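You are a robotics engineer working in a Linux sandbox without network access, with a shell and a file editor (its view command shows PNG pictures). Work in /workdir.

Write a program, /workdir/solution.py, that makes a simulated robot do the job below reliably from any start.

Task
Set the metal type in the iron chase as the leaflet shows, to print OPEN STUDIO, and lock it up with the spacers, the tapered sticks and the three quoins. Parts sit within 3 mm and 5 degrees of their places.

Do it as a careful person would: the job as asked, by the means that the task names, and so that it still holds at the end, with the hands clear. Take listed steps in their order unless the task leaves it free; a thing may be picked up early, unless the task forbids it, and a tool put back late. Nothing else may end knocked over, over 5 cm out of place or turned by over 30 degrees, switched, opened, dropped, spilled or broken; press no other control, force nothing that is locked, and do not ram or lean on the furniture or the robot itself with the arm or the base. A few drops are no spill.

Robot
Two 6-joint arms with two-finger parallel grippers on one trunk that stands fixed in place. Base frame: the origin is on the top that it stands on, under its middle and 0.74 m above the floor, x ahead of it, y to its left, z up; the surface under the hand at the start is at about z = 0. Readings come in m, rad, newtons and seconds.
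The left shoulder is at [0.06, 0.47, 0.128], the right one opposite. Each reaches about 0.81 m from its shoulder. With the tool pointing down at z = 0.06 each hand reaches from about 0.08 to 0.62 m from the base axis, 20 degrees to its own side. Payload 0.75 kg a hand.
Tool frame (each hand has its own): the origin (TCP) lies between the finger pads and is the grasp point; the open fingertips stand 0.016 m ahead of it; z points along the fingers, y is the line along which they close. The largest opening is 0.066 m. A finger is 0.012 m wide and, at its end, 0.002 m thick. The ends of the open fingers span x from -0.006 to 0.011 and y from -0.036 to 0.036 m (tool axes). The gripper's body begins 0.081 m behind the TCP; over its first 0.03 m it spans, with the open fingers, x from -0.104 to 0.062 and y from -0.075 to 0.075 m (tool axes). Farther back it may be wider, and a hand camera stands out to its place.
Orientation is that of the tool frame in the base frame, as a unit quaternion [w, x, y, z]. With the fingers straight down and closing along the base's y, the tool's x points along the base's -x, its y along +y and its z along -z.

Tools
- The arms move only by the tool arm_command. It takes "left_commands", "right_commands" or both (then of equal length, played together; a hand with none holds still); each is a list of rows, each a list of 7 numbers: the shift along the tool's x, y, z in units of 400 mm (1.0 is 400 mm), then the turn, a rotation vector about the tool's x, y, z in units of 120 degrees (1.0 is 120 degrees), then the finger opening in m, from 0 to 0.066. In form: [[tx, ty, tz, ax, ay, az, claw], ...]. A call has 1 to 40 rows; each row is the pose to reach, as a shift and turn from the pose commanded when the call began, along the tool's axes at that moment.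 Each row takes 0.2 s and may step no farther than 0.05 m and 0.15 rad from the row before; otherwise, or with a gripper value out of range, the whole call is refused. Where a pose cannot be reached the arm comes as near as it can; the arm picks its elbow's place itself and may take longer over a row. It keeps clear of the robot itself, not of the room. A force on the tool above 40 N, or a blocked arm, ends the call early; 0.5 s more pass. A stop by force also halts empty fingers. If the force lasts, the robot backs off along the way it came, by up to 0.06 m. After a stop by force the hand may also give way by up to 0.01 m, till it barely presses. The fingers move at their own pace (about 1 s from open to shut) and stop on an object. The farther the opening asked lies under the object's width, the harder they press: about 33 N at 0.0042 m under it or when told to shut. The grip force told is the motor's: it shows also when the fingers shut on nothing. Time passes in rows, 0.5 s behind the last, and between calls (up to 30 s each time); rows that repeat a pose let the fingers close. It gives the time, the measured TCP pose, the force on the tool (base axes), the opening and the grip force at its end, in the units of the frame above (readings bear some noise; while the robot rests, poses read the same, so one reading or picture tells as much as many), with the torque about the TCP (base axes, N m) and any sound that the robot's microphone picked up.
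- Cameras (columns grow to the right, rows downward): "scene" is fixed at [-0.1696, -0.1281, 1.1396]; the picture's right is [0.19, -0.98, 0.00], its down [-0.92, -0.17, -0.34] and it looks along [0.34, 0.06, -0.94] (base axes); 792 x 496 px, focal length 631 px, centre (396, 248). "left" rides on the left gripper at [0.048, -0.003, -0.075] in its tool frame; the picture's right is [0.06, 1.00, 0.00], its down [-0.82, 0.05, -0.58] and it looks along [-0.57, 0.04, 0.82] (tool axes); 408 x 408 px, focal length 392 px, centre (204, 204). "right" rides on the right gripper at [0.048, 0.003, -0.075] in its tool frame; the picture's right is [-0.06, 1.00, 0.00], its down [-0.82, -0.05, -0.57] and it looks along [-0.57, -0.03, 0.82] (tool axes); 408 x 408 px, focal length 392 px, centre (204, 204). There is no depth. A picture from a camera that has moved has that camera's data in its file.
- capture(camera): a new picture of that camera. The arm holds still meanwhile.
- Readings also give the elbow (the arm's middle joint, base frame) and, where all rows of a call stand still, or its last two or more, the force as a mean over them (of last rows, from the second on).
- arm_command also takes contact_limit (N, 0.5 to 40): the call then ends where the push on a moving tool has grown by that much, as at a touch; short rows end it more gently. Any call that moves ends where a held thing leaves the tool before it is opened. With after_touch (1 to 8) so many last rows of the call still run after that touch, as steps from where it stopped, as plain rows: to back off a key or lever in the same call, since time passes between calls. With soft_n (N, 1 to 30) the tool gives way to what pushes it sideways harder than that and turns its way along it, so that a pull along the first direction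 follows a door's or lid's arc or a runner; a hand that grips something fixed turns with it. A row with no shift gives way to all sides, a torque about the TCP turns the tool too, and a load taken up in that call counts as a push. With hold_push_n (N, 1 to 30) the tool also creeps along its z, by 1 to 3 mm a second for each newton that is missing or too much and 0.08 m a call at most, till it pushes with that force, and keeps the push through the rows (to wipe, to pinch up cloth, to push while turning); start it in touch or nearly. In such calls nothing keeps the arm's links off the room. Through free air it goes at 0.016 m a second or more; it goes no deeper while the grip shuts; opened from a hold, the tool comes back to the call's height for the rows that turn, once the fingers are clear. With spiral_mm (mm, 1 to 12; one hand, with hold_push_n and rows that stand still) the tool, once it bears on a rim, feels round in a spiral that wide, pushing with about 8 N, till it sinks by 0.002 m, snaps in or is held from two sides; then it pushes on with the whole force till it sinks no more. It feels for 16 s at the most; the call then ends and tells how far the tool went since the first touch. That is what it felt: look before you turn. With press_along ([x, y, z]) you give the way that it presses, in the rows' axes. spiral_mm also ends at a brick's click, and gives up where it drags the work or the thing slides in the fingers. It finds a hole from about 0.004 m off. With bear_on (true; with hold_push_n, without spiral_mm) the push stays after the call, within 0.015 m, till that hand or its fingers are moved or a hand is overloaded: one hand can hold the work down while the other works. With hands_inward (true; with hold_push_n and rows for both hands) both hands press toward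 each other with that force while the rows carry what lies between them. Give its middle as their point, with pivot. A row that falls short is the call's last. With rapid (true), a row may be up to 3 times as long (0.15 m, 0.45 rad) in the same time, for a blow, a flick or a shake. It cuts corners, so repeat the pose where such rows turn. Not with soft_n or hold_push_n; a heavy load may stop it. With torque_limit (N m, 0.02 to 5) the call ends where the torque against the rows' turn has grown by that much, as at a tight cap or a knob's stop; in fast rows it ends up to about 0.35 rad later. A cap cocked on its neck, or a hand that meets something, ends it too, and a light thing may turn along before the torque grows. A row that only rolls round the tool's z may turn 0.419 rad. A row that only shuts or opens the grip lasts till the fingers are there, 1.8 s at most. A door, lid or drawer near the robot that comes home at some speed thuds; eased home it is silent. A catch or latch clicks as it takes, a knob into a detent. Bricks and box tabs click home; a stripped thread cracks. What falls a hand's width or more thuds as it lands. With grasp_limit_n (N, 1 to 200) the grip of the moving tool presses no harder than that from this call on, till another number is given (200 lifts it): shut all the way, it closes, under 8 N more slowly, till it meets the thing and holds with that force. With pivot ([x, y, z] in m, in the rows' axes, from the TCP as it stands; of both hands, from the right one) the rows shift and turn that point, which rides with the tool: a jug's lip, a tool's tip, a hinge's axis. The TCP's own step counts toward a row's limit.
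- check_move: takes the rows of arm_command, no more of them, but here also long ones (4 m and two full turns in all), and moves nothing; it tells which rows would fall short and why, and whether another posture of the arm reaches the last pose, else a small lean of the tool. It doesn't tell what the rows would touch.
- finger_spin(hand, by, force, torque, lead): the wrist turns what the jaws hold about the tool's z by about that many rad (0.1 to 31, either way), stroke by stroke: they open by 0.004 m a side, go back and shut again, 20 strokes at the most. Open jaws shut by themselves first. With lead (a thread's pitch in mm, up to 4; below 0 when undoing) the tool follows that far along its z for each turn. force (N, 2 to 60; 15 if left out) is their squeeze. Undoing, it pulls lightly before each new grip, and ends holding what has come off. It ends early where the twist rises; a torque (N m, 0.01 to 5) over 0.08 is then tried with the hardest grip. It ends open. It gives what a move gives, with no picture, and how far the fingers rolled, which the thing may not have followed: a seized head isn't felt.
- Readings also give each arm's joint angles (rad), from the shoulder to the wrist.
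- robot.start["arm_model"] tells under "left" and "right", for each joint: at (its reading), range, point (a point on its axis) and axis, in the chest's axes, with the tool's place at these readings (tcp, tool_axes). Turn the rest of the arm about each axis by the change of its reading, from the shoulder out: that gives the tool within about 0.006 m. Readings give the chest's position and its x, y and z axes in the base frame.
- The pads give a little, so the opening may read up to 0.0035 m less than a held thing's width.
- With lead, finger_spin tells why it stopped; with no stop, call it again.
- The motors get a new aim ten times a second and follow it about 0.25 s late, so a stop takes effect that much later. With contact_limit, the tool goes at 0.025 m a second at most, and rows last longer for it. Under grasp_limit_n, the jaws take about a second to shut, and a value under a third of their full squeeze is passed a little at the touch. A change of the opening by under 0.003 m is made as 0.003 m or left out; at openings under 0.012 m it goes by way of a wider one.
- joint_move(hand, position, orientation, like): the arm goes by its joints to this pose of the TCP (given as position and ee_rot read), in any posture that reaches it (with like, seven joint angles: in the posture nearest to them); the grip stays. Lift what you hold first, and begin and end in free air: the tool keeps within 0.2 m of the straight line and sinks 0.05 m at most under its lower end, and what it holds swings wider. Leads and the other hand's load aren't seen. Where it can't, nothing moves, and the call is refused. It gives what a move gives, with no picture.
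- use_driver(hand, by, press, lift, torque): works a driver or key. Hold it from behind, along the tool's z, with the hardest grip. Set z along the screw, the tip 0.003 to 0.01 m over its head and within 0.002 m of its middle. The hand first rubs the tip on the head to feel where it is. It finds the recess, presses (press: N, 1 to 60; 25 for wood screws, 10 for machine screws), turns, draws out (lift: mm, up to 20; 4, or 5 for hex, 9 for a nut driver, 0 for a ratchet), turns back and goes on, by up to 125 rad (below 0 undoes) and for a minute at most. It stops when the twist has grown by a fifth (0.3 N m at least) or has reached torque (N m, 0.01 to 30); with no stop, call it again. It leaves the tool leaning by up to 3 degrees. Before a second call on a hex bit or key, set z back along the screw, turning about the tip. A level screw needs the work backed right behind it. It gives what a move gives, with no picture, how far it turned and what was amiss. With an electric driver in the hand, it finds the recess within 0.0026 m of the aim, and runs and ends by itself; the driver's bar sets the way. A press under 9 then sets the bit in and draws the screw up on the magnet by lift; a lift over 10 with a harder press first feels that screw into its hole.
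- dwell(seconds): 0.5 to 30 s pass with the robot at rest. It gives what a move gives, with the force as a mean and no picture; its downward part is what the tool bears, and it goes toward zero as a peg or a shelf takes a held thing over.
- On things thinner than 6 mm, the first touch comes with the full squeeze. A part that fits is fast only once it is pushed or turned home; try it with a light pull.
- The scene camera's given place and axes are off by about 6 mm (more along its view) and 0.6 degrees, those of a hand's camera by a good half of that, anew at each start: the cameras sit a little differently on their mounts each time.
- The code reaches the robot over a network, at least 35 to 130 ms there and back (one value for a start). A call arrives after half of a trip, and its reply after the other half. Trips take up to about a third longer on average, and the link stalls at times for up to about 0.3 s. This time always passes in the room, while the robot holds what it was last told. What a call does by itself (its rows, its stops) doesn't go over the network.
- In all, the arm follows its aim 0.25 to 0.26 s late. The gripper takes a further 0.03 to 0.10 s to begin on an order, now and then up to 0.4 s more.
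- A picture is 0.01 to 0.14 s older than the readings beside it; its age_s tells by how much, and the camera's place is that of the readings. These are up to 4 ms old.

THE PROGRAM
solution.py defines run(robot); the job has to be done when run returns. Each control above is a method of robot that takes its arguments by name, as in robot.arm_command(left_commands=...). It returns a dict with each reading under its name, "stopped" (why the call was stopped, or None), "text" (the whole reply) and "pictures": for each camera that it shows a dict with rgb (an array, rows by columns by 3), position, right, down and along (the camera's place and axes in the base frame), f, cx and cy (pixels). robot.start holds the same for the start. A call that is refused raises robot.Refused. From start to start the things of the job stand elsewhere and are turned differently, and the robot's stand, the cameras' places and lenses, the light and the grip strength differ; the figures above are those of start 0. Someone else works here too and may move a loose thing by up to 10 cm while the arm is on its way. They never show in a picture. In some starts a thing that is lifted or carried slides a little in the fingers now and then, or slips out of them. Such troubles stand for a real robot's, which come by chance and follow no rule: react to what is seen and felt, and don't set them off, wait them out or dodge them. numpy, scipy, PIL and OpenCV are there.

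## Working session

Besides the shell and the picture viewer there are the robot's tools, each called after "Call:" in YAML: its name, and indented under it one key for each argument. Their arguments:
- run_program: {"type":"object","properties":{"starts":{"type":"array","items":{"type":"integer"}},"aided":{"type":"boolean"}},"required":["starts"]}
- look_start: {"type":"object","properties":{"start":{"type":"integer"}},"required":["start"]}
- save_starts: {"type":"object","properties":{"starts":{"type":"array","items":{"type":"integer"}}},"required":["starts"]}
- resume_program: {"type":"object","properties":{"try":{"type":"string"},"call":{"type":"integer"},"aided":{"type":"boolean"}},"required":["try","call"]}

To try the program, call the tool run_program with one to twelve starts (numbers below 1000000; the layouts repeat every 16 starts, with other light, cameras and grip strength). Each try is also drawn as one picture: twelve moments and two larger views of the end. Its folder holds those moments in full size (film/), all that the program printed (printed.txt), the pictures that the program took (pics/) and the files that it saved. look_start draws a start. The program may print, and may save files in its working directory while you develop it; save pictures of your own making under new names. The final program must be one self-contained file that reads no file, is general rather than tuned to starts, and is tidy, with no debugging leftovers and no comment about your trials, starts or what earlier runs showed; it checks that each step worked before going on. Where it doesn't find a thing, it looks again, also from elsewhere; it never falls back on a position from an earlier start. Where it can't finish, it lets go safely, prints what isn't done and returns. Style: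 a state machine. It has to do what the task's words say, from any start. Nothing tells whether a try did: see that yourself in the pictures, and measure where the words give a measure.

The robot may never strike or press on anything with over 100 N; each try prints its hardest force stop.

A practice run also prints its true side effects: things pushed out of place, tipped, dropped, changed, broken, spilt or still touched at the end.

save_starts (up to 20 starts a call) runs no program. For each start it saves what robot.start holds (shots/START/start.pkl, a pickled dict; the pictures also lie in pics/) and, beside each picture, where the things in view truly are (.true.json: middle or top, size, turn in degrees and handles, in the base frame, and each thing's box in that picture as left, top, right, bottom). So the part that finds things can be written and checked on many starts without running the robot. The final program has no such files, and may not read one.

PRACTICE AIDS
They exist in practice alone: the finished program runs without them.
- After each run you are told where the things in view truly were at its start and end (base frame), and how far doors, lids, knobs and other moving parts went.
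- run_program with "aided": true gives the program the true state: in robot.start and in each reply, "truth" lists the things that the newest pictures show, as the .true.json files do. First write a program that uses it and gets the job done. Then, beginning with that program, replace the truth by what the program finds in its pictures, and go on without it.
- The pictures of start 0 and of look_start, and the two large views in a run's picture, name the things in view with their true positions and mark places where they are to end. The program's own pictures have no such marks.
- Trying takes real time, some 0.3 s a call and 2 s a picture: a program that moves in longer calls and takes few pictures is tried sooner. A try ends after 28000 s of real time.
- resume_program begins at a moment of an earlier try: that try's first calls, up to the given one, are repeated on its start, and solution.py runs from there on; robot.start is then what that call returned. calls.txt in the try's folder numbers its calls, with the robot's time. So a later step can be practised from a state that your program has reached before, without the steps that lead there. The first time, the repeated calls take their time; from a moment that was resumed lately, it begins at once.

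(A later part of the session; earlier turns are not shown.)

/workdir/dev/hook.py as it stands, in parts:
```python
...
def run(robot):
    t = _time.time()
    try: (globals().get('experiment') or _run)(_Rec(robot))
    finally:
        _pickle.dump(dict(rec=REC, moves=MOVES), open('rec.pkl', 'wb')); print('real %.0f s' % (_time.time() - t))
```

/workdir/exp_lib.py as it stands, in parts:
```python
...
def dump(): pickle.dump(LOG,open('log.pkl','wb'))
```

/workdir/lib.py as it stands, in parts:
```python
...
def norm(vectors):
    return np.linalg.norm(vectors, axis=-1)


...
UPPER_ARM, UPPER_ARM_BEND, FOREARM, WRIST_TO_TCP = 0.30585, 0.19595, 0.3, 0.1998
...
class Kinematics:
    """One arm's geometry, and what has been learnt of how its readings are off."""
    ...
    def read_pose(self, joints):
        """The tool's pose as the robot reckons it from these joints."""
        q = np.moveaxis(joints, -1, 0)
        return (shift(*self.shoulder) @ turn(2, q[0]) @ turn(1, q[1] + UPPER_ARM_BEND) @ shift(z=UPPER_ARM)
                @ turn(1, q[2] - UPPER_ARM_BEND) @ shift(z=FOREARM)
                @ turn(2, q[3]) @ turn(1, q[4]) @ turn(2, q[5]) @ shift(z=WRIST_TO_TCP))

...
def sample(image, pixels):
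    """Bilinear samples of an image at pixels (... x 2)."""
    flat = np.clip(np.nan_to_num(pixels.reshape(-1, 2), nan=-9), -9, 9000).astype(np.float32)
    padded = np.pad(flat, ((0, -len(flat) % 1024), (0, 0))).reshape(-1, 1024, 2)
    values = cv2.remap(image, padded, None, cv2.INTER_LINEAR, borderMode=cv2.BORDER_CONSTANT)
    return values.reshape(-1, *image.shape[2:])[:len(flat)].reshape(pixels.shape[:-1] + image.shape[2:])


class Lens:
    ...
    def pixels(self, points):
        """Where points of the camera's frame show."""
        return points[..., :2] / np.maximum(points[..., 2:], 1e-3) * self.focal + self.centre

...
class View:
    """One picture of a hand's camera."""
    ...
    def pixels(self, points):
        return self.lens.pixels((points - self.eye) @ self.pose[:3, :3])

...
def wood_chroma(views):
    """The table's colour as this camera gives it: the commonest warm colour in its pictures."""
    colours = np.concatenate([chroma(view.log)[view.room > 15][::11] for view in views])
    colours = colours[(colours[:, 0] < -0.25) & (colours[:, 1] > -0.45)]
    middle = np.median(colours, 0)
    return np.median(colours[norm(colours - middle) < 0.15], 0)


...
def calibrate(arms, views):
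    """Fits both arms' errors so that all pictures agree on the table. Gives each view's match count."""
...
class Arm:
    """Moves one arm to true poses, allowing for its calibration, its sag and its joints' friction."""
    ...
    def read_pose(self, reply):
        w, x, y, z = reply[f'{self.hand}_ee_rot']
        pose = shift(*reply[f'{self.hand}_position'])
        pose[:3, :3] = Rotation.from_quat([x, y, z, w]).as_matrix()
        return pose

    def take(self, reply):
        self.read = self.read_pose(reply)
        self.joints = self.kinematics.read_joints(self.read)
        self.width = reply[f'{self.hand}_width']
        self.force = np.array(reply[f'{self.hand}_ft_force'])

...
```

View /workdir/view/a.png

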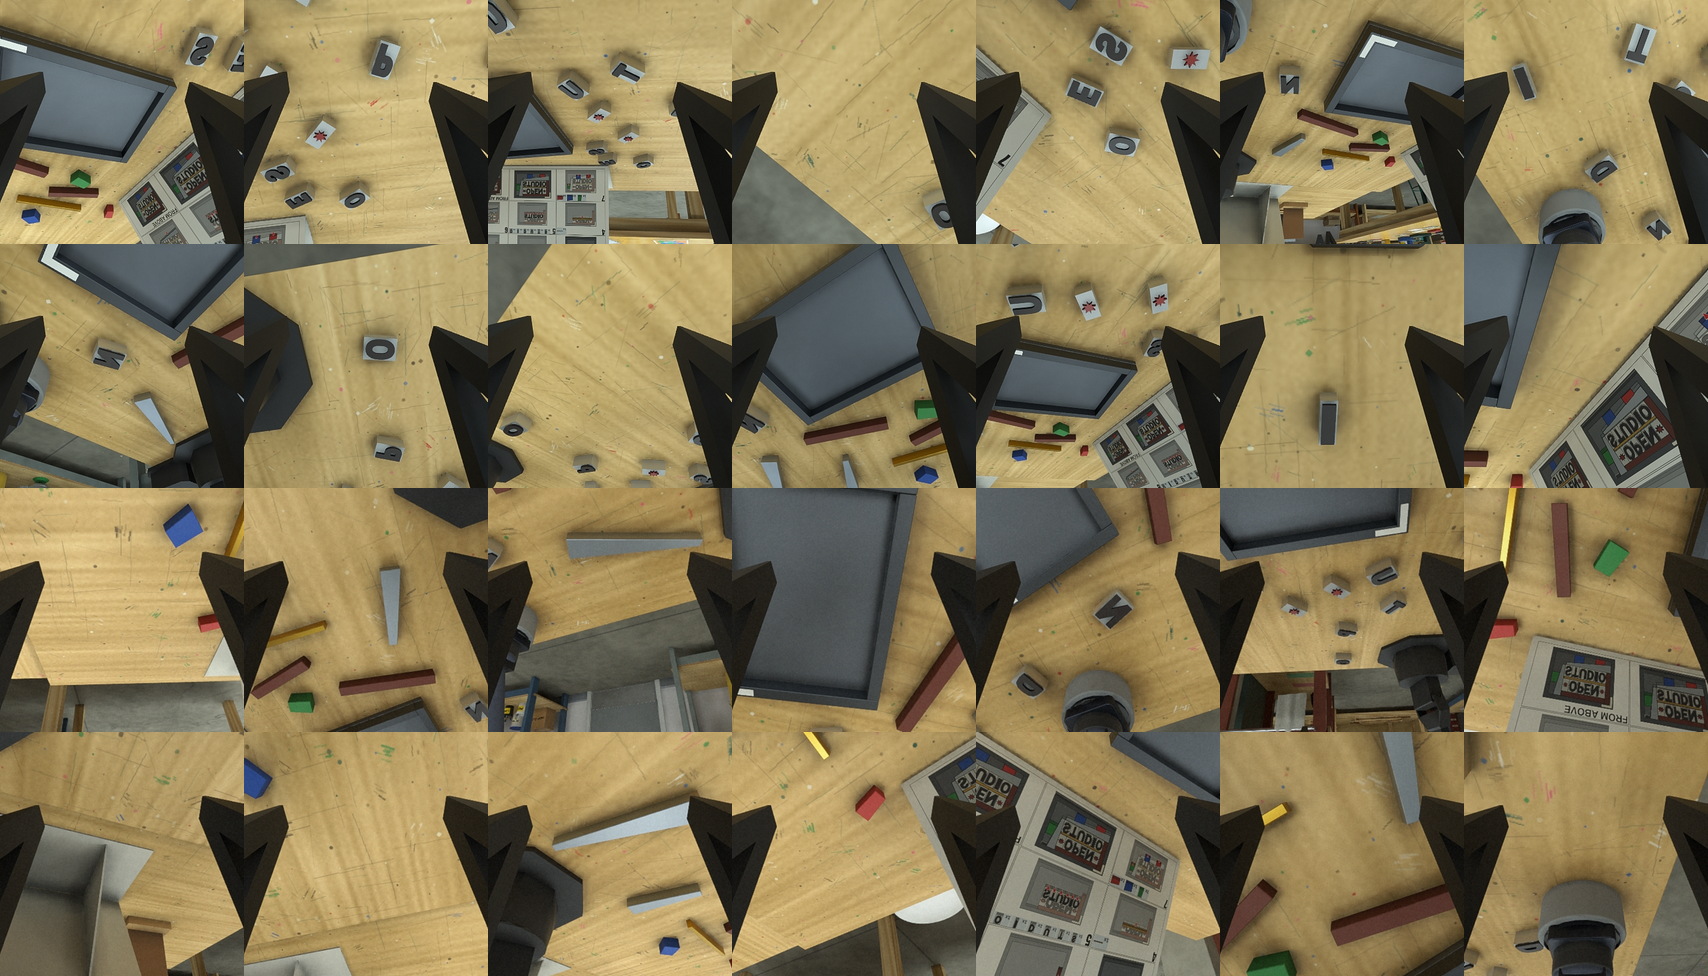

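```bash
cd /workdir && cat > dev/replay.py <<'EOF'
"""Rebuild arms and views from a recorded run."""
import sys,pickle,re
sys.path.insert(0,'/workdir')
from lib import *
np.set_printoptions(precision=3, suppress=True, linewidth=200)
class Stub:
    class Refused(Exception): pass
def load(path):
    d=pickle.load(open(path+'/rec.pkl','rb')); rec=d['rec']
    r=Stub(); r.start=rec[0][2]
    arms={h:Arm(r,h) for h in ('left','right')}; views=[]
    for n,(name,kw,rep) in enumerate(rec[1:],1):
        if isinstance(rep,tuple): continue
        if name=='capture':
            if kw['camera'] in arms:
                v=View(arms[kw['camera']],rep['pictures'][kw['camera']]); v.n=n; views.append(v)
        elif 'left_position' in rep:
            for a in arms.values(): a.take(rep)
    return list(arms.values()),views,d
def mosaic(views,z,cell=0.001,x=(-0.1,0.72),y=(-0.62,0.6)):
    X,Y=np.meshgrid(np.arange(x[1],x[0],-cell),np.arange(y[1],y[0],-cell),indexing='ij')
    P=np.stack([X,Y,np.full_like(X,z)],-1); out=np.zeros(X.shape+(3,),np.uint8); best=np.zeros(X.shape)
    for v in views:
        px=v.pixels(P); s=v.eye-P; q=(s[...,2]/norm(s))**6/norm(s)*(sample(v.room,px)>10)
        m=q>best; out[m]=sample(v.rgb,px)[m]; best[m]=q[m]
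    return out
EOF
cat > t.py <<'EOF'
import sys; sys.path.insert(0,'dev')
from replay import *
import json
from PIL import Image
s=int(sys.argv[1])
arms,views,d=load(f'runs/008_start{s}')
print(len(views))
sv=views[:28]
for a in arms: a.wood=wood_chroma([v for v in sv if v.arm is a])
calibrate(arms,sv)
e=[a.kinematics.errors.copy() for a in arms]
for a in arms: print(a.kinematics.errors/Kinematics.SPREAD)
n=calibrate(arms,views); print(n)
for a in arms: print(a.kinematics.errors/Kinematics.SPREAD)
pickle.dump((e,[a.kinematics.errors for a in arms],[v.tool for v in views]),open(f'runs/008_start{s}/cal.pkl','wb'))
m=mosaic(views,0.02)
Image.fromarray(m).save('view/a.png')
EOF
python3 t.py 4; cat shots/4/pics/000_scene.true.json | head -30
```

```text
73
[-0.905  0.248  0.234  1.254 -0.229  0.351 -0.066 -1.056  0.952  1.194 -1.247 -0.     1.515  0.684 -2.512  0.129  0.217  0.107]
[-0.185  0.017 -0.099  0.234  0.009 -0.139  0.066  1.056  0.153  0.375  0.261 -0.    -0.725  0.182  0.137 -0.142 -0.327 -0.266]
[404 494 187  77 139 116 219 263  83  97  86 480  30 133  80  23 153   0 210  25   0  25  94  15  67   0  44  72   9   0   0   0   0   9   0   0  19  19 381 178   0   0  13   0  43   0  82  97   0
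   0 158 244 181 183 155 178 254 445 368  75  39  71  44 265 180 544 430 150  98 498 366 459 341]
[-0.922  0.167  0.228  1.263 -0.202  0.353 -0.068 -1.267  0.584  1.211 -1.217 -0.     1.511  0.706 -2.516  0.147  0.186  0.084]
[-0.186 -0.006 -0.08   0.232  0.01  -0.139  0.068  1.267 -0.036  0.32   0.248 -0.    -0.765  0.166  0.083 -0.129 -0.309 -0.252]
{"time_s": 0.0, "things": [{"name": "iron chase", "centre": [0.312, -0.015, 0.012], "size": [0.237, 0.181, 0.024], "yaw": 9.0, "tilt": 0, "foot_top_z": [0.0, 0.024], "box": [301, 157, 429, 299]}, {"name": "short spacer bar", "centre": [0.403, -0.242, 0.008], "size": [0.017, 0.108, 0.016], "yaw": 105.0, "tilt": 0, "foot_top_z": [0.0, 0.016], "box": [441, 143, 474, 180]}, {"name": "long spacer bar", "centre": [0.251, -0.177, 0.008], "size": [0.149, 0.017, 0.016], "yaw": -10.0, "tilt": 0, "foot_top_z": [0.0, 0.016], "box": [439, 196, 458, 270]}, {"name": "star block", "centre": [0.271, 0.169, 0.012], "size": [0.022, 0.042, 0.023], "yaw": -132.0, "tilt": 0, "foot_top_z": [0.0, 0.023], "box": [269, 260, 290, 284]}, {"name": "letter n block", "centre": [0.128, -0.08, 0.012], "size": [0.03, 0.042, 0.023], "yaw": 20.0, "tilt": 0, "foot_top_z": [0.0, 0.023], "box": [407, 291, 434, 318]}, {"name": "letter e block", "centre": [0.467, 0.168, 0.012], "size": [0.023, 0.042, 0.023], "yaw": 23.0, "tilt": 0, "foot_top_z": [0.0, 0.023]}, {"name": "letter p block", "centre": [0.254, 0.311, 0.012], "size": [0.024, 0.042, 0.023], "yaw": -112.0, "tilt": 0, "foot_top_z": [0.0, 0.023], "box": [203, 289, 222, 312]}, {"name": "letter o block", "centre": [0.48, 0.256, 0.012], "size": [0.029, 0.042, 0.023], "yaw": -146.0, "tilt": 0, "foot_top_z": [0.0, 0.023], "box": [201, 175, 227, 202]}, {"name": "star block", "centre": [0.349, 0.22, 0.012], "size":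 [0.022, 0.042, 0.023], "yaw": 47.0, "tilt": 0, "foot_top_z": [0.0, 0.023], "box": [235, 237, 257, 255]}, {"name": "letter o block", "centre": [0.262, 0.468, 0.012], "size": [0.029, 0.042, 0.023], "yaw": -102.0, "tilt": 0, "foot_top_z": [0.0, 0.023], "box": [124, 317, 139, 331]}, {"name": "letter i block", "centre": [0.025, 0.227, 0.012], "size": [0.015, 0.042, 0.023], "yaw": -4.0, "tilt": 0, "foot_top_z": [0.0, 0.023], "box": [269, 396, 294, 409]}, {"name": "letter d block", "centre": [0.074, 0.074, 0.012], "size": [0.027, 0.042, 0.023], "yaw": -73.0, "tilt": 0, "foot_top_z": [0.0, 0.023], "box": [340, 341, 364, 367]}, {"name": "letter u block", "centre": [0.2, 0.138, 0.012], "size": [0.028, 0.042, 0.023], "yaw": 123.0, "tilt": 0, "foot_top_z": [0.0, 0.023], "box": [291, 289, 317, 314]}, {"name": "letter t block", "centre": [0.169, 0.221, 0.012], "size": [0.026, 0.042, 0.023], "yaw": 144.0, "tilt": 0, "foot_top_z": [0.0, 0.023], "box": [253, 319, 280, 339]}, {"name": "letter s block", "centre": [0.407, 0.149, 0.012], "size": [0.025, 0.042, 0.023], "yaw": -162.0, "tilt": 0, "foot_top_z": [0.0, 0.023], "box": [269, 205, 286, 217]}, {"name": "thin spacer strip", "centre": [0.373, -0.306, 0.008], "size": [0.149, 0.008, 0.016], "yaw": 179.0, "tilt": 0, "foot_top_z": [0.0, 0.016], "box": [489, 160, 503, 195]}]}
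```

View /workdir/view/a.png

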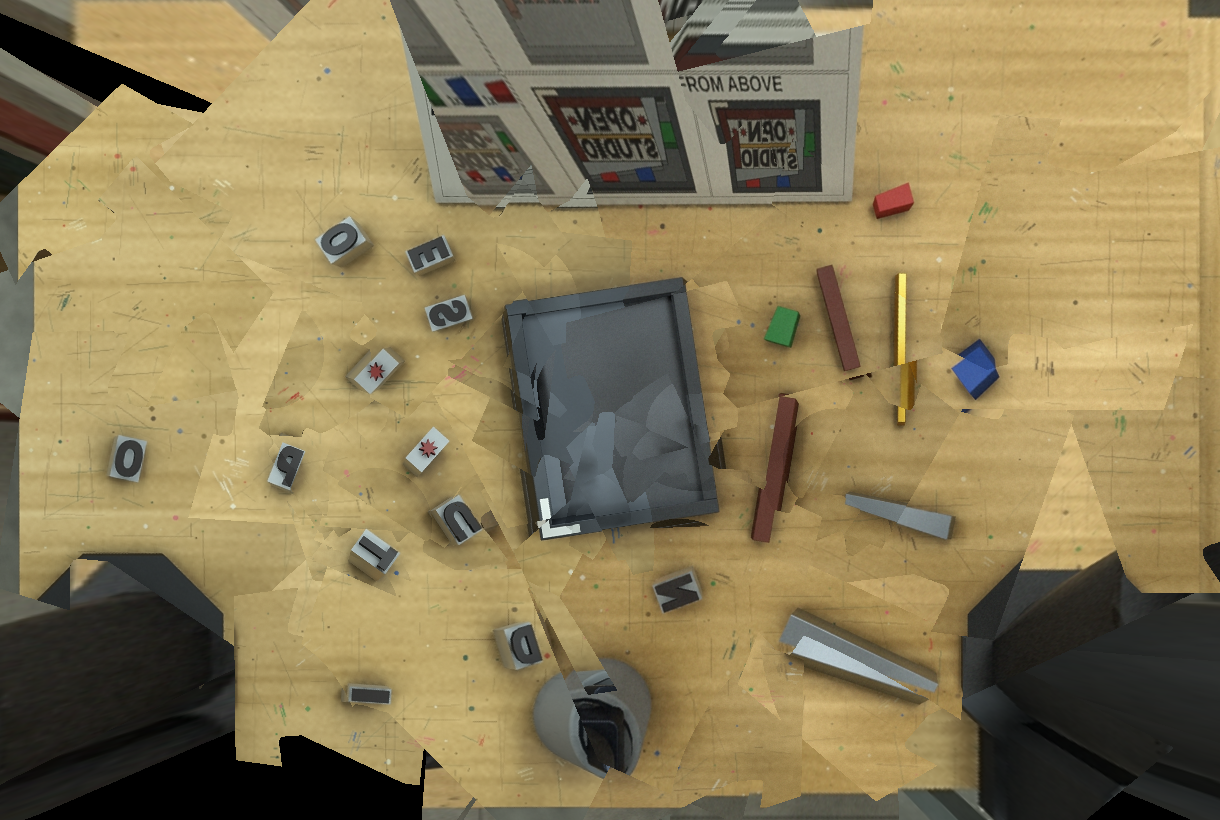

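```bash
cd /workdir && cat > t.py <<'EOF'
import sys; sys.path.insert(0,'dev')
from replay import *
rows=[]
for s in (0,4,8):
    d=pickle.load(open(f'runs/008_start{s}/rec.pkl','rb'))
    for m in d['moves']:
        m['s']=s; rows.append(m)
print(len(rows))
for s in (0,4,8):
  for h in ('left','right'):
    M=[m for m in rows if m['s']==s and m['hand']==h]
    q=np.array([m['q'] for m in M]); q0=np.array([m['q0'] for m in M]); a=np.array([m['aim'] for m in M]); w=np.array([m['wanted'] for m in M]); hd=np.array([m['heading'] for m in M])
    big=np.abs(q-q0)>0.02
    out=[]
    for j in range(6):
        sel=big[:,j]&(np.abs(hd[:,j])>.99)
        up,fo=np.sin(q[:,1]+UPPER_ARM_BEND),np.sin(q[:,1]+q[:,2]); tl=np.sin(q[:,1]+q[:,2]+q[:,4])
        A=np.c_[-hd[:,j],np.ones(len(q))]
        if j==1: A=np.c_[-hd[:,j],up,fo,tl]
        if j==2: A=np.c_[-hd[:,j],fo,tl]
        if j==4: A=np.c_[-hd[:,j],np.ones(len(q)),tl]
        y=(q-a)[:,j]*1e3
        c=np.linalg.lstsq(A[sel],y[sel],rcond=None)[0]; r=y-A@c
        out.append(f'{np.round(c,1)} {r[sel].std():.1f}')
    print(s,h[0],' | '.join(out))
    K=Kinematics((0.06,0.47 if h=='left' else -0.47,0.128),np.eye(4))
    e=(K.read_pose(q)[:,:3,3]-K.read_pose(w)[:,:3,3])*1e3
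    print('    tcp err mean',e.mean(0),'sd',e.std(0),'max',norm(e).max())
EOF
python3 t.py
```

```text
333
0 l [2.8 0.3] 1.9 | [10.5 15.6  8.9 11.1] 3.8 | [ 7.4  9.  -4.5] 4.3 | [2.8 0.5] 3.4 | [ 3.3 -0.8 11.1] 4.2 | [4.2 0.9] 3.6
    tcp err mean [-0.177  0.207 -1.833] sd [0.784 0.757 1.939] max 8.604113004019876
0 r [1.7 0.7] 1.9 | [11.8 18.7  7.8  1.1] 3.2 | [6.3 8.4 3. ] 3.0 | [ 3.5 -0.4] 2.6 | [ 3.3  0.1 -0.1] 3.1 | [3.6 1.3] 3.7
    tcp err mean [-0.35  -0.172 -1.944] sd [0.975 0.698 2.046] max 9.482994204117334
4 l [ 2.8 -1.3] 4.2 | [ 9.1 12.3 10.5 -2.9] 5.5 | [7.8 6.6 4.1] 5.8 | [ 1.8 -0.3] 3.3 | [2.4 0.4 3.9] 4.8 | [ 2.6 -1.8] 6.6
    tcp err mean [-0.421 -0.274 -1.421] sd [0.971 1.172 2.085] max 7.942502836243228
4 r [ 2.7 -0. ] 4.5 | [11.  12.7  9.7 -2. ] 3.4 | [8.3 9.5 6.5] 5.6 | [ 2.3 -1.5] 3.2 | [ 3.4 -1.8 -0.5] 3.9 | [2.6 1.7] 5.2
    tcp err mean [ 0.046 -0.364 -2.194] sd [1.392 1.374 2.425] max 10.853319886663284
8 l [ 2.4 -0.8] 3.7 | [10.2 15.8  8.3  4. ] 4.1 | [7.9 7.7 3.8] 4.4 | [2.  0.9] 3.2 | [2.5 1.2 4.5] 3.9 | [ 2.2 -1.3] 5.6
    tcp err mean [-0.489  0.227 -1.542] sd [1.125 0.811 1.859] max 7.998373134576614
8 r [ 1.9 -0.1] 3.3 | [12.4 17.8  8.2 -4.3] 3.4 | [ 8.   8.6 12.9] 4.6 | [ 3.2 -0.7] 2.6 | [ 3.3  0.1 -3.5] 4.2 | [3.1 0.7] 4.4
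    tcp err mean [ 0.203 -0.331 -1.807] sd [1.241 1.06  2.652] max 12.14339799341934
```

```bash
cd /workdir && cat > t.py <<'EOF'
import sys; sys.path.insert(0,'dev')
from replay import *
rows=[]
for s in (0,4,8):
    d=pickle.load(open(f'runs/008_start{s}/rec.pkl','rb'))
    for m in d['moves']:
        m['s']=s; m['rep']=d['rec'][m['n']-1]; rows.append(m)
M=[m for m in rows if m['s']==4 and m['hand']=='right']
for m in M[1:60]:
    print(len(m['rep'][1]['right_commands']),np.round((m['q']-m['q0'])*1e3).astype(int), np.round(m['heading'],1), np.round((m['q']-m['wanted'])*1e3,1), m['known'], np.round(m['F'],1))
print(M[3]['rep'][2]['text'])
EOF
python3 t.py
```

```text
5 [ -85 -388  295    0  -84   -3] [-1.  -1.   1.   0.9 -1.  -1. ] [ 7.6  8.  -3.6  0.5 -2.2  3.7] True [5.7 1.  4. ]
12 [ 502  -14    9 -122  308 -726] [ 1. -1.  1. -1.  1. -1.] [16.  -1.9  3.3 -4.6 -0.3 11.4] True [3.7 1.1 1.3]
14 [  225   184   -82   363  -124 -1263] [ 1.  1. -1.  1.  1. -1.] [-5.9  3.3  0.3  0.3  3.2 -6.2] True [-4.4 -4.2 -3.9]
10 [ 201  841 -854 -414 -297 -446] [-1.  1. -1. -1. -1. -1.] [ 1.2  4.8 -7.1 -2.2  4.4  1.2] True [ -6.4 -10.1  -2.1]
8 [ 330 -277  224  -87  294  999] [ 1.  -1.   1.   0.3  1.   1. ] [ 2.7 12.7 -3.  -0.2 -2.8  2.2] True [ 2.4 10.4  2.1]
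12 [-306   -1   21  471 -334  786] [-1. -1.  1.  1. -1.  1.] [-2.2 14.3 -3.3  2.2 -0.2  4.1] True [5.1 9.8 2.3]
13 [-378   96 -177 -152  524  973] [-1.  1. -1.  1.  1.  1.] [-1.3  3.7 -2.8  3.6  3.6 -1.2] True [-8.5 -7.  -4.5]
14 [-254 -960  979 -324 -194 1229] [ 1. -1.  1. -1.  1.  1.] [-1.2  3.8 -0.7 -3.  -2.7  1.8] True [4.8 1.3 2.9]
9 [-323  907 -897  434  -44  282] [-1.  1. -1.  1.  1.  1.] [-4.3 -1.  10.6  0.4 -2.2  0. ] True [-9.7 -1.1 -3.6]
9 [1887 -325  602 -261  -88  778] [ 1. -1.  1. -1. -1.  1.] [-4.9  4.4  0.2 -0.6 -3.9 -0.4] True [-2.7  7.6  1.2]
5 [-1420   338  -633    15   105 -1530] [-1.  1. -1.  1.  1. -1.] [-0.1  5.2 -1.8 -0.  -0.8 -0.5] True [-9.  -4.7 -5.2]
13 [  231    50   -51    78  -219 -1078] [ 1.  1. -1.  1. -1. -1.] [ 5.4 -4.8 13.9  0.6 -4.6  6.4] True [-6.3 -6.4 -2.9]
8 [  57 -219  659 -101  156 -272] [ 1. -1.  1. -1.  1. -1.] [ -5.9   3.7   0.4  -4.9  -2.4 -10.3] True [ 6.1  6.1 -0.7]
9 [1012 -310  342   53 -535  495] [ 1. -1.  1. -1. -1.  1.] [ 2.6  5.6 -3.9 -4.9  4.   7.9] True [-1.2  6.4  0.8]
9 [-1044   108    -2   478  -190 -1307] [-1.  1. -1.  1.  1. -1.] [  4.    4.1  -1.3 -12.3   4.8  16.4] True [-5.6 -4.1 -0.7]
1 [-2  1 -1  4  2 -7] [-1.  1. -1.  1.  1. -1.] [ 2.3  5.3 -2.5 -8.7  6.5  9.7] True [-4.5 -3.   0.6]
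1 [ -3   3   0   9  -1 -14] [-1.  1. -1.  1.  1. -1.] [-0.8  7.9 -2.7  0.6  5.3 -4.6] True [-5.3 -4.2 -1.1]
1 [ 1  0 -1 -3  0  4] [-1.  1. -1.  1.  1. -1.] [ 0.3  8.1 -3.7 -2.8  5.1 -1. ] True [-0.8 -1.2  0.9]
1 [-1  0  0  2 -5  4] [-1.  1. -1.  1.  1. -1.] [-1.1  8.2 -3.6 -1.2  0.3  2.8] True [0.6 0.  0.9]
1 [-2  1 -1  3  1 -4] [-1.  1. -1.  1.  1. -1.] [-2.7  9.  -4.4  2.   1.4 -0.8] True [ 1.1  0.9 -0.6]
1 [ 1 -1  1  1  1 -8] [-1.  1. -1.  1.  1. -1.] [-2.1  8.  -3.3  3.   2.7 -9.3] True [-0.2  1.2  0. ]
14 [ 479  565 -817 -866  362 2392] [ 1.  1. -1. -1.  1.  1.] [ 2.8  0.9  4.1 -3.6 -0.9  7.2] True [ -3.5 -10.1  -0.6]
5 [   0   49   70  -27 -118   55] [ 0.9  1.   1.  -1.  -1.   1. ] [ 3.  -6.4  5.9 -1.6 -5.   4.8] True [0.3 1.7 2.6]
3 [ 20  14 -18  -2  18  11] [ 1.  1. -1. -1.  1.  1.] [ 2.4 -0.5  2.1 -2.9 -0.1 -2.1] True [-1.9 -9.4 -0.3]
2 [-28 -62 -35  32  96 -74] [-1. -1. -1.  1.  1. -1.] [-4.5  2.5 20.8 -0.6 -5.9 -0.8] True [-0.4  0.3 -5.1]
11 [ -339  -318   397   373   121 -1493] [-1. -1.  1. -1.  1. -1.] [-4.1  9.6 -6.6 -4.4  3.  -3.1] True [ 6.2  7.5 -1.1]
5 [  -3   63   80   -1 -149    1] [-1.   1.   1.  -1.  -1.   0.4] [-6.6  2.3 -0.3 -3.8 -1.1 -5.4] True [0.7 1.2 3.5]
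3 [30 -4 14 -2 -2 28] [ 1.  -1.   1.  -0.1 -1.   1. ] [ 0.3 14.2 -8.4 -7.2  3.5  0.5] True [ 5.1  7.9 -2.2]
2 [-31 -55 -97   6 151 -34] [-1.  -1.  -1.  -0.3  1.  -1. ] [-8.2 13.9 -8.9 -1.3  3.9 -8.3] True [ 0.5  0.3 -5.3]
9 [ 163  624 -967  162   -4 -250] [ 1.  1. -1.  1.  1. -1.] [-0.2 -1.9  9.3  2.6 -0.5 -3.7] True [ -7.7 -13.3  -2.3]
5 [   2   33   85    5 -130  -16] [ 0.9  1.   1.   1.  -1.  -1. ] [ 2.1  2.4 -4.2 -0.8 -4.1  0.8] True [1.1 2.  2.9]
3 [  8 -17  62   2 -25   4] [ 1.  -1.   1.   0.8 -1.   1. ] [ 1.1 21.5 -8.8  1.7  2.3 -1. ] True [ 8.4 15.  -1.2]
1 [ -18    0 -152  -10  152   14] [-1.  1. -1. -1.  1.  1.] [-7.6 13.9  4.7 -0.7 -3.7 -1.2] True [-6.2 -8.7 -2.7]
13 [ 294 -539  879 -510 -149 1891] [ 1. -1.  1. -1.  1.  1.] [-0.3  8.9  2.1 -2.5 -3.3  4.1] True [ 2.6  9.6 -0.6]
5 [   3   64   65  -38 -128   66] [ 0.9  1.   1.  -1.  -1.   1. ] [ 3.1  3.5 -0.3 -7.4 -4.2  9.7] True [-0.1  1.9  3.5]
3 [25  6 -8  5 18 17] [ 1.   1.  -1.  -0.8  1.   1. ] [ 4.   2.1  3.3 -2.5  2.2  4.9] True [-0.4 -8.2 -0.6]
2 [-33 -73 -46  40 103 -91] [-1. -1. -1.  1.  1. -1.] [ -4.7   6.   13.1   4.8 -10.   -3.2] True [-0.1 -0.1 -4.9]
18 [ -238   225  -401   287   305 -2330] [ 1.  1. -1. -1.  1. -1.] [ 0.2 -1.   4.2  0.4 -0.9 -4.5] True [-4.3 -9.3 -1.9]
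5 [   4   47   76   -7 -132   20] [ 0.9  1.   1.  -1.  -1.   1. ] [ 4.2 -3.2  4.1 -3.4 -7.6  5.1] True [0.6 0.9 3.3]
3 [20  4  2  1 11 22] [ 1.   0.9  1.  -0.3 -0.3  1. ] [ 2.6  0.8  5.6 -3.6  1.6  6.2] True [-2.5 -5.1 -0.3]
2 [-24 -41 -80   4 124 -38] [-1.  -1.  -1.   0.4  1.  -1. ] [-0.7  8.6  3.  -0.6  1.  -0.5] True [-0.1  1.5 -4.2]
16 [ -50  -35   55   40 -110 1672] [ 0.5 -1.   1.  -1.  -1.   1. ] [ 0.8  9.4  3.2 -7.  -6.7  7.6] True [ 7.  11.8  1. ]
5 [  -1   44   72    2 -125   -2] [ 0.3  1.   1.  -1.  -1.   1. ] [-0.1  1.9 -0.4 -3.1 -4.8  2.1] True [0.4 0.7 3.2]
3 [  1  33 -50   0  27  -5] [ 0.   1.  -1.  -0.8  1.   0.4] [ 0.9  3.2  2.  -3.   1.3 -1.4] True [-5.2 -8.8 -0.6]
2 [  0 -74 -22   1 103  -5] [ 0.5 -1.  -1.  -0.2  1.  -1. ] [ 0.2 12.3  3.2 -2.8 -1.8 -4.1] True [ 1.2  1.6 -4.5]
15 [ -367  -599   789   273  -237 -2087] [-1. -1.  1.  1.  1. -1.] [-0.2 -1.1  5.9 -0.3 -3.8  1.1] True [ 5.6  5.2 -0.8]
5 [  -8   93   77   34 -167  -62] [-1.  1.  1.  1. -1. -1.] [-7.3  0.8  1.2  1.8 -3.3 -5.8] True [0.3 0.9 4.8]
3 [46  0  2 -2 -7 46] [ 1.   1.   0.8 -0.  -1.   1. ] [ 0.8  0.8  3.4  2.2 -2.1  2.1] True [ 0.4 -0.3  2.6]
2 [-40 -89 -78 -32 174  17] [-1. -1. -1. -1.  1.  1.] [-2.   3.2  6.9  0.2 -2.9  2.5] True [-0.2  1.  -4.7]
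11 [ 412  657 -910 -230  358 1610] [ 1.  1. -1.  1.  1.  1.] [2.7 0.1 3.6 1.9 1.2 3.4] True [ -4.2 -10.4  -2.2]
5 [   1   44   82   -1 -136    2] [ 0.9  1.   1.   1.  -1.   0.3] [ 3.6 -2.2  6.4  0.8 -9.3  7. ] True [0.6 1.3 3.3]
3 [ -9  36 -61   2  33 -11] [-0.8  1.  -1.   0.9  1.  -1. ] [-1.7  1.4  1.9  2.7  0.3 -1.2] True [-5.7 -9.3 -1.2]
2 [  6 -76  -6   3  91   7] [ 1.  -1.  -1.   0.9  1.   1. ] [  1.1   4.6  18.8   5.4 -11.1   1.2] True [-0.1  0.  -4.4]
4 [ -347   -31  -194   485   527 -2404] [-1.  1. -1.  1.  1. -1.] [-2.3  0.5 -1.4 -1.7  3.1  0.2] True [-9.  -8.3 -3.6]
9 [-619 -630  716 -504 -439 2138] [-1. -1.  1. -1.  1.  1.] [-6.   3.6  4.  -2.4  0.1  0.5] True [5.6 1.8 0.1]
clock: 68.8
left_position: [0.3562, 0.4301, 0.2008]
left_ee_rot: [-0.003, 0.068, 0.998, 0.002]
left_ft_force: [5.1, -1.2, 0.6]
left_wrist_torque: [0.04, -0.09, -0.02]
left_width: 0.066
left_gripper_force: 0.0
left_joint angles: [0.136, -0.188, 0.0, 1.871, -0.003, 1.466, -0.002]
left_elbow: [0.0618, 0.47, 0.4342]
right_position: [0.1773, -0.2844, 0.1993]
right_ee_rot: [-0.023, 0.973, -0.189, -0.13]
right_ft_force: [-4.4, -4.2, -3.9]
right_wrist_torque: [0.1, -0.17, -0.07]
right_width: 0.066
right_gripper_force: 0.1
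right_joint angles: [0.787, -0.403, 0.0, 2.091, 0.243, 1.56, -1.986]
right_elbow: [0.016, -0.5151, 0.427]
right joints allow a turn about the tool's z of: [4.887, -1.047]
chest position: [0.0001, -0.0002, 0.128]
chest axes: [[1.0, 0.0, 0.0], [0.0, 1.0, 0.0], [0.0, 0.0, 1.0]]
```

```bash
cd /workdir && cat > t.py <<'EOF'
import sys; sys.path.insert(0,'dev')
from replay import *
for s in (0,4,8):
    d=pickle.load(open(f'runs/008_start{s}/rec.pkl','rb'))
    for m in d['moves']:
        name,kw,rep=d['rec'][m['n']-1]
        h=m['hand']
        if len(kw[h+'_commands'])==1 and np.abs(kw[h+'_commands'][0][:6]).max()<1e-6:
            print(s,h[0],rep['clock'],np.array(rep[h+'_position'])*1e3,rep[h+'_ee_rot'],rep[h+'_joint angles'],rep[h+'_width'], 'other', np.array(rep[('left' if h=='right' else 'right')+'_position'])*1e3)
EOF
python3 t.py
```

```text
0 r 106.4 [ 246.3 -203.7   84.4] [-0.134, 0.714, -0.673, -0.14] [0.787, -0.136, 0.0, 2.285, 0.415, 0.77, -1.112] 0.05 other [357.1 430.5 203.2]
0 r 107.4 [ 246.3 -203.6   84.5] [-0.133, 0.714, -0.673, -0.14] [0.787, -0.136, 0.0, 2.285, 0.415, 0.77, -1.112] 0.03 other [357.1 430.5 203.2]
0 r 108.4 [ 246.4 -203.6   84.5] [-0.133, 0.714, -0.673, -0.14] [0.787, -0.136, 0.0, 2.285, 0.415, 0.77, -1.112] 0.0149 other [357.  430.5 203.3]
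0 r 109.4 [ 246.4 -203.6   84.5] [-0.133, 0.714, -0.673, -0.14] [0.787, -0.136, 0.0, 2.285, 0.415, 0.77, -1.112] 0.008 other [357.  430.5 203.3]
0 r 110.4 [ 246.4 -203.6   84.5] [-0.133, 0.714, -0.673, -0.14] [0.787, -0.136, 0.0, 2.285, 0.415, 0.77, -1.112] 0.0 other [357.  430.5 203.3]
0 r 112.0 [ 246.4 -203.5   84.5] [-0.133, 0.714, -0.673, -0.14] [0.787, -0.136, 0.0, 2.285, 0.415, 0.77, -1.112] 0.0659 other [357.  430.5 203.3]
0 l 183.6 [248.1 198.7  87.6] [0.144, 0.677, 0.705, -0.155] [0.784, -0.141, 0.0, 2.29, 0.454, 0.742, -1.045] 0.05 other [ 352.1 -435.3  199.8]
0 l 185.0 [247.6 199.1  86. ] [0.143, 0.679, 0.703, -0.153] [0.785, -0.141, 0.0, 2.295, 0.454, 0.738, -1.052] 0.03 other [ 352.  -435.3  199.6]
0 l 185.9 [247.3 198.8  86. ] [0.143, 0.679, 0.703, -0.154] [0.785, -0.141, 0.0, 2.295, 0.457, 0.738, -1.054] 0.0149 other [ 351.9 -435.3  199.6]
0 l 186.9 [247.3 198.3  85.8] [0.145, 0.679, 0.703, -0.154] [0.787, -0.141, 0.0, 2.295, 0.456, 0.733, -1.054] 0.008 other [ 351.9 -435.4  199.6]
0 l 187.9 [247.2 198.1  85.9] [0.145, 0.681, 0.701, -0.155] [0.787, -0.141, 0.0, 2.297, 0.461, 0.733, -1.061] 0.0 other [ 351.8 -435.4  199.7]
0 l 189.5 [247.1 198.6  85.5] [0.144, 0.678, 0.704, -0.154] [0.787, -0.141, 0.0, 2.297, 0.457, 0.735, -1.051] 0.0659 other [ 351.7 -435.4  199.7]
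4 r 115.4 [ 248.2 -204.4   86.1] [-0.144, 0.695, -0.69, -0.144] [0.78, -0.152, 0.0, 2.3, 0.431, 0.745, -1.082] 0.0499 other [354.5 431.  201.8]
4 r 116.6 [ 248.6 -203.9   85.8] [-0.145, 0.696, -0.688, -0.146] [0.775, -0.148, 0.0, 2.3, 0.44, 0.745, -1.096] 0.0299 other [354.5 431.  201.8]
4 r 117.7 [ 248.8 -203.8   85.9] [-0.145, 0.696, -0.688, -0.145] [0.775, -0.148, 0.0, 2.3, 0.44, 0.744, -1.098] 0.0151 other [354.5 431.  201.8]
4 r 118.9 [ 249.9 -203.5   86.1] [-0.147, 0.693, -0.69, -0.145] [0.775, -0.148, 0.0, 2.299, 0.44, 0.74, -1.091] 0.0081 other [354.5 431.  201.8]
4 r 120.1 [ 250.1 -203.4   86.2] [-0.147, 0.693, -0.69, -0.146] [0.777, -0.148, 0.0, 2.299, 0.44, 0.738, -1.091] 0.0 other [354.5 431.  201.9]
4 r 121.8 [ 249.4 -203.5   86.2] [-0.147, 0.696, -0.687, -0.146] [0.775, -0.148, 0.0, 2.299, 0.443, 0.742, -1.1] 0.066 other [354.5 431.  201.9]
4 l 198.2 [252.6 194.5  96.9] [0.158, 0.636, 0.728, -0.2] [0.733, -0.152, 0.0, 2.297, 0.597, 0.747, -1.1] 0.0499 other [ 355.8 -434.9  197.5]
4 l 199.6 [251.8 194.4  96.4] [0.156, 0.638, 0.727, -0.2] [0.733, -0.152, 0.0, 2.297, 0.597, 0.749, -1.101] 0.0299 other [ 355.7 -434.9  197.6]
4 l 200.7 [251.5 194.   96.4] [0.158, 0.639, 0.726, -0.201] [0.733, -0.152, 0.0, 2.299, 0.602, 0.749, -1.11] 0.0151 other [ 355.3 -435.1  197.6]
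4 l 201.7 [251.6 194.5  96. ] [0.158, 0.64, 0.725, -0.2] [0.733, -0.152, 0.0, 2.299, 0.599, 0.747, -1.11] 0.0081 other [ 355.3 -435.2  197.7]
4 l 202.9 [251.3 194.5  95.9] [0.157, 0.639, 0.725, -0.201] [0.733, -0.152, 0.0, 2.299, 0.6, 0.749, -1.108] 0.0 other [ 355.2 -435.2  197.7]
4 l 204.6 [250.8 194.1  95.8] [0.157, 0.638, 0.727, -0.201] [0.735, -0.15, 0.0, 2.3, 0.6, 0.747, -1.105] 0.066 other [ 355.1 -435.2  197.8]
8 r 102.9 [ 249.9 -204.1   88.8] [0.144, -0.684, 0.697, 0.158] [0.757, -0.148, 0.0, 2.295, 0.471, 0.761, -1.101] 0.0499 other [357.9 430.5 201.3]
8 r 104.0 [ 250.1 -204.7   88.3] [0.142, -0.682, 0.7, 0.156] [0.759, -0.148, 0.0, 2.295, 0.463, 0.761, -1.086] 0.0299 other [357.9 430.5 201.4]
8 r 105.0 [ 250.4 -204.    88.8] [0.143, -0.683, 0.699, 0.158] [0.757, -0.148, 0.0, 2.295, 0.471, 0.761, -1.098] 0.015 other [357.9 430.5 201.4]
8 r 105.9 [ 250.7 -204.7   88.4] [0.142, -0.684, 0.698, 0.155] [0.757, -0.148, 0.0, 2.293, 0.464, 0.761, -1.096] 0.0079 other [357.9 430.5 201.4]
8 r 107.0 [ 250.5 -203.9   88.8] [0.144, -0.685, 0.697, 0.158] [0.757, -0.148, 0.0, 2.293, 0.473, 0.761, -1.105] 0.0 other [357.9 430.5 201.4]
8 r 108.7 [ 250.9 -203.6   88.9] [0.144, -0.683, 0.698, 0.158] [0.757, -0.147, 0.0, 2.293, 0.473, 0.757, -1.1] 0.066 other [357.9 430.5 201.4]
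8 l 182.0 [250.2 199.5  91.5] [0.164, 0.695, 0.68, -0.167] [0.752, -0.159, 0.0, 2.307, 0.529, 0.735, -1.192] 0.0499 other [ 354.3 -432.5  198.5]
8 l 183.1 [249.7 198.5  92. ] [0.166, 0.699, 0.675, -0.169] [0.752, -0.157, 0.0, 2.307, 0.538, 0.735, -1.213] 0.0299 other [ 354.3 -432.5  198.5]
8 l 184.2 [249.6 199.6  91.4] [0.165, 0.697, 0.678, -0.168] [0.752, -0.157, 0.0, 2.309, 0.532, 0.735, -1.199] 0.015 other [ 354.2 -432.6  198.6]
8 l 185.2 [249.3 199.2  91.5] [0.165, 0.697, 0.677, -0.169] [0.752, -0.157, 0.0, 2.309, 0.536, 0.735, -1.204] 0.0079 other [ 353.9 -432.9  198.6]
8 l 186.3 [249.5 199.9  91.1] [0.164, 0.698, 0.677, -0.167] [0.752, -0.157, 0.0, 2.309, 0.531, 0.735, -1.203] 0.0 other [ 353.9 -432.9  198.7]
8 l 188.0 [249.3 199.2  91.3] [0.165, 0.698, 0.676, -0.168] [0.752, -0.157, 0.0, 2.309, 0.538, 0.733, -1.21] 0.066 other [ 353.8 -432.9  198.8]
```

```bash
cd /workdir && cat > t.py <<'EOF'
import sys; sys.path.insert(0,'dev')
from replay import *
for s in (0,4):
    d=pickle.load(open(f'runs/008_start{s}/rec.pkl','rb'))
    for m in d['moves']:
        name,kw,rep=d['rec'][m['n']-1]
        h=m['hand']
        if len(kw[h+'_commands'])==1 and np.abs(kw[h+'_commands'][0][:6]).max()<1e-6:
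            print(s,h[0],kw[h+'_commands'], np.round((m['q']-m['aim'])*1e3,1))
EOF
python3 t.py | cut -c1-260; sed -n 1,12p runs/008_start0/calls.txt
```

```text
0 r [[1.3877787807814457e-16, 7.632783294297951e-16, 3.469446951953614e-16, -1.5835461617010122e-16, 2.752317193320166e-16, -6.543697629237398e-16, 0.05]] [ 2.   1.4 11.2 -1.7 -6.1  3.9]
0 r [[-2.0816681711721685e-16, 1.3877787807814457e-16, 1.3877787807814457e-16, -3.301033499330812e-17, 0.0, -1.2589700936404615e-16, 0.03]] [ 2.2  2.4  9.3 -2.9 -3.5  5.6]
0 r [[-6.938893903907228e-16, 5.551115123125783e-16, -4.163336342344337e-16, 9.460251785337572e-17, 1.6309091617925504e-16, -1.609720884744099e-16, 0.015]] [ 1.9  2.6  9.1 -2.9 -3.4  5.3]
0 r [[0.0, 8.326672684688674e-16, 6.938893903907228e-17, -1.958445134322872e-16, 3.0070677584526327e-16, -3.8196366745962455e-16, 0.008]] [ 1.9  2.6  9.1 -2.9 -3.4  5.3]
0 r [[-4.163336342344337e-16, 3.469446951953614e-16, 3.469446951953614e-16, -8.639824786545561e-17, 1.6309091617925504e-16, -7.063897832174412e-18, 0.0]] [ 1.9  2.6  9.1 -2.9 -3.4  5.3]
0 r [[1.3877787807814457e-16, 1.0408340855860843e-15, 9.020562075079397e-16, -4.3737992793488865e-16, 4.872905802970576e-16, -1.742227628285543e-16, 0.066]] [ 2.2  2.9  8.8 -2.9 -3.4  5.6]
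0 l [[3.469446951953614e-16, 2.7755575615628914e-16, -1.5959455978986625e-15, -2.2643234670119904e-16, 1.3252311172764654e-17, 1.3897475436190257e-16, 0.05]] [ 4.4  3.  -1.3  3.3  5.9 -5. ]
0 l [[-5.551115123125783e-16, 9.71445146547012e-16, -1.8041124150158794e-15, -9.400149937595675e-16, -7.637459505310705e-16, 2.2769631790107415e-16, 0.03]] [ 2.   5.2  1.4  7.2  2.5 -2.8]
0 l [[2.0816681711721685e-16, 2.7755575615628914e-16, -1.942890293094024e-15, -1.8671060340756825e-16, -1.2548845366776174e-16, -1.7066911337666594e-17, 0.015]] [ 1.8  5.5  1.5  4.2  2.5 -0.9]
0 l [[-3.469446951953614e-16, 2.7755575615628914e-16, -1.6653345369377348e-15, -7.096914523627501e-16, -6.635435778847058e-16, 6.847242561063548e-17, 0.008]] [ 0.3  5.1  3.6  2.2 -3.3  0.4]
0 l [[-2.7755575615628914e-16, 5.551115123125783e-16, -2.2898349882893854e-15, -8.108303352013192e-16, -8.759820930260678e-16, -3.3995216195355435e-17, 0.0]] [ 1.6  6.   2.8 -1.8 -1.2  9.7]
0 l [[-6.245004513516506e-16, 8.326672684688674e-16, -1.8041124150158794e-15, -8.401365995583275e-16, -7.75779720379703e-16, -8.846442076850034e-17, 0.066]] [ 0.4  5.3  4.2  3.  -2.6 -3.1]
4 r [[2.7755575615628914e-16, -1.3877787807814457e-16, 2.0816681711721685e-16, 4.489085633316798e-17, 8.692427258563439e-17, -2.087080043594774e-16, 0.05]] [  6.3   2.8  10.2 -12.7   2.5  14.2]
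4 r [[-2.0816681711721685e-16, 2.7755575615628914e-16, 6.938893903907228e-17, 1.293410338010701e-16, 8.692427258563439e-17, -5.564863133710195e-16, 0.03]] [ 3.2  5.4 10.  -3.4  1.3 -0.1]
4 r [[-3.469446951953614e-16, 1.3877787807814457e-16, 1.3877787807814457e-16, -1.2912369632791983e-16, 3.632056749096106e-16, 2.5561659811691696e-16, 0.015]] [ 4.3  5.6  9.  -6.8  1.1  3.5]
4 r [[-4.163336342344337e-16, 8.326672684688674e-16, 0.0, -1.8227756095689158e-16, 2.1241026794642616e-16, 3.153738384115804e-16, 0.008]] [ 2.9  5.7  9.1 -5.2 -3.7  7.3]
4 r [[-2.7755575615628914e-16, 2.7755575615628914e-16, 4.163336342344337e-16, -1.0411738605386456e-16, 2.1241026794642616e-16, -2.858041180454721e-17, 0.0]] [ 1.3  6.5  8.3 -2.  -2.6  3.7]
4 r [[1.3877787807814457e-16, 4.163336342344337e-16, -1.3877787807814457e-16, -1.3292132405824255e-16, 2.497767799784469e-16, -3.2499910004932754e-16, 0.066]] [ 1.9  5.5  9.4 -1.  -1.3 -4.8]
4 l [[-2.42861286636753e-16, 1.3877787807814457e-16, 1.3877787807814457e-16, -8.329522105825145e-17, -2.474522824326932e-17, 4.211721437174521e-17, 0.05]] [ 2.4  3.6  0.6  4.6 -0.3 -5.8]
4 l [[5.204170427930421e-16, -4.163336342344337e-16, 4.163336342344337e-16, 1.442501669123874e-16, 7.599507883206795e-17, 1.0736624358399538e-16, 0.03]] [ 0.7  5.4 -0.4  6.5  3.  -5. ]
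4 l [[1.734723475976807e-16, 0.0, 6.938893903907228e-17, -3.028693019528505e-18, 1.1373010545864228e-16, 2.7080694274730515e-16, 0.015]] [ 0.3  4.4  2.2  0.5 -0.7  2.9]
4 l [[1.0408340855860843e-16, 4.163336342344337e-16, 3.469446951953614e-16, -5.171812681727099e-17, 0.0, 1.4518476912412707e-16, 0.008]] [ 1.   4.4  3.2  2.  -1.3  5.8]
4 l [[-2.42861286636753e-16, 0.0, 6.938893903907228e-17, -9.166638393684708e-18, -1.2522302252914695e-16, 3.930861778741732e-17, 0.0]] [ 1.6  5.   3.3 -0.4  0.6  6.3]
4 l [[-2.7755575615628914e-16, -2.7755575615628914e-16, 6.938893903907228e-17, 1.1145213544079953e-16, -3.7735026626574364e-17, 8.25960580610531e-17, 0.066]] [-1.5  4.4  4.2  1.1 -2.  -1.4]
1 0.8 s joint_move
2 3.9 s arm_command
3 4.8 s joint_move
4 6.9 s arm_command
5 7.0 s capture
6 9.4 s arm_command
7 9.4 s capture
8 13.0 s arm_command
9 13.1 s capture
10 15.9 s arm_command
11 17.4 s arm_command
12 17.5 s capture
```

```bash
cd /workdir && cat > t.py <<'EOF'
import sys; sys.path.insert(0,'dev')
from replay import *
M=[]
for s in (0,4,8):
    d=pickle.load(open(f'runs/008_start{s}/rec.pkl','rb'))
    for m in d['moves']:
        c=np.array(d['rec'][m['n']-1][1][m['hand']+'_commands'])
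        m['s']=s; m['rest']=len(c)>1 and np.abs(c[-1]-c[-2]).max()<1e-6; M.append(m)
M=[m for m in M if m['rest']]
q=np.array([m['q'] for m in M]); q0=np.array([m['q0'] for m in M]); a=np.array([m['aim'] for m in M]); hd=np.array([m['heading'] for m in M]); F=np.array([m['F'] for m in M])
big=np.abs(q-q0)>0.02
up,fo=np.sin(q[:,1]+UPPER_ARM_BEND),np.sin(q[:,1]+q[:,2]); tl=np.sin(q[:,1]+q[:,2]+q[:,4]); one=np.ones(len(q))
for j in range(6):
    sel=big[:,j]&(np.abs(hd[:,j])>.99); y=(q-a)[:,j]*1e3; h=-hd[:,j]
    for name,A in (('F,1',np.c_[h,one]),('F,up,fo',np.c_[h,up,fo]),('F,up,fo,tl',np.c_[h,up,fo,tl]),('F,Fup,up,fo',np.c_[h,h*up,up,fo]),('F,fo',np.c_[h,fo]),('F,Ffo,fo',np.c_[h,h*fo,fo])):
        if j not in (1,2) and name!='F,1': continue
        c=np.linalg.lstsq(A[sel],y[sel],rcond=None)[0]; r=(y-A@c)[sel]
        print(j,name,np.round(c,1),f'{r.std():.2f}',sel.sum(),np.percentile(r,[2,16,84,98]))
EOF
python3 t.py
```

```text
0 F,1 [2.4 0. ] 3.18 169 [-7.475 -2.698  2.363  6.875]
1 F,1 [ 7.7 11.7] 5.42 209 [-11.871  -4.976   4.238  13.566]
1 F,up,fo [ 9.8 12.   9.6] 4.02 209 [-9.035 -3.391  3.702  9.123]
1 F,up,fo,tl [ 9.9 12.2  9.5  2.5] 4.01 209 [-8.822 -3.313  3.581  9.195]
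1 F,Fup,up,fo [ 8.2  9.5 14.2 11.1] 2.96 209 [-6.378 -2.647  2.775  6.852]
1 F,fo [ 7.5 12.5] 5.34 209 [-12.102  -4.711   4.065  13.273]
1 F,Ffo,fo [ 7.8 -0.3 12.5] 5.34 209 [-12.096  -4.721   4.052  13.253]
2 F,1 [7.4 7.6] 4.49 214 [-8.883 -3.814  3.875  9.221]
2 F,up,fo [7.1 1.1 7.8] 4.41 214 [-8.789 -3.437  3.671  8.586]
2 F,up,fo,tl [7.2 1.1 7.6 2.6] 4.39 214 [-8.999 -3.737  3.757  8.29 ]
2 F,Fup,up,fo [ 7.9 -2.1  0.3  8.3] 4.35 214 [-8.506 -3.469  3.47   9.168]
2 F,fo [7.2 8.1] 4.42 214 [-8.8   -3.601  3.617  8.764]
2 F,Ffo,fo [ 7.4 -0.1  8.1] 4.42 214 [-8.802 -3.597  3.631  8.76 ]
3 F,1 [ 2.8 -0.4] 2.99 148 [-5.363 -2.948  2.766  6.669]
4 F,1 [2.8 0.4] 3.92 214 [-5.881 -3.503  4.158  7.005]
5 F,1 [3.3 0.6] 4.56 187 [-10.748  -3.984   4.144   8.675]
```

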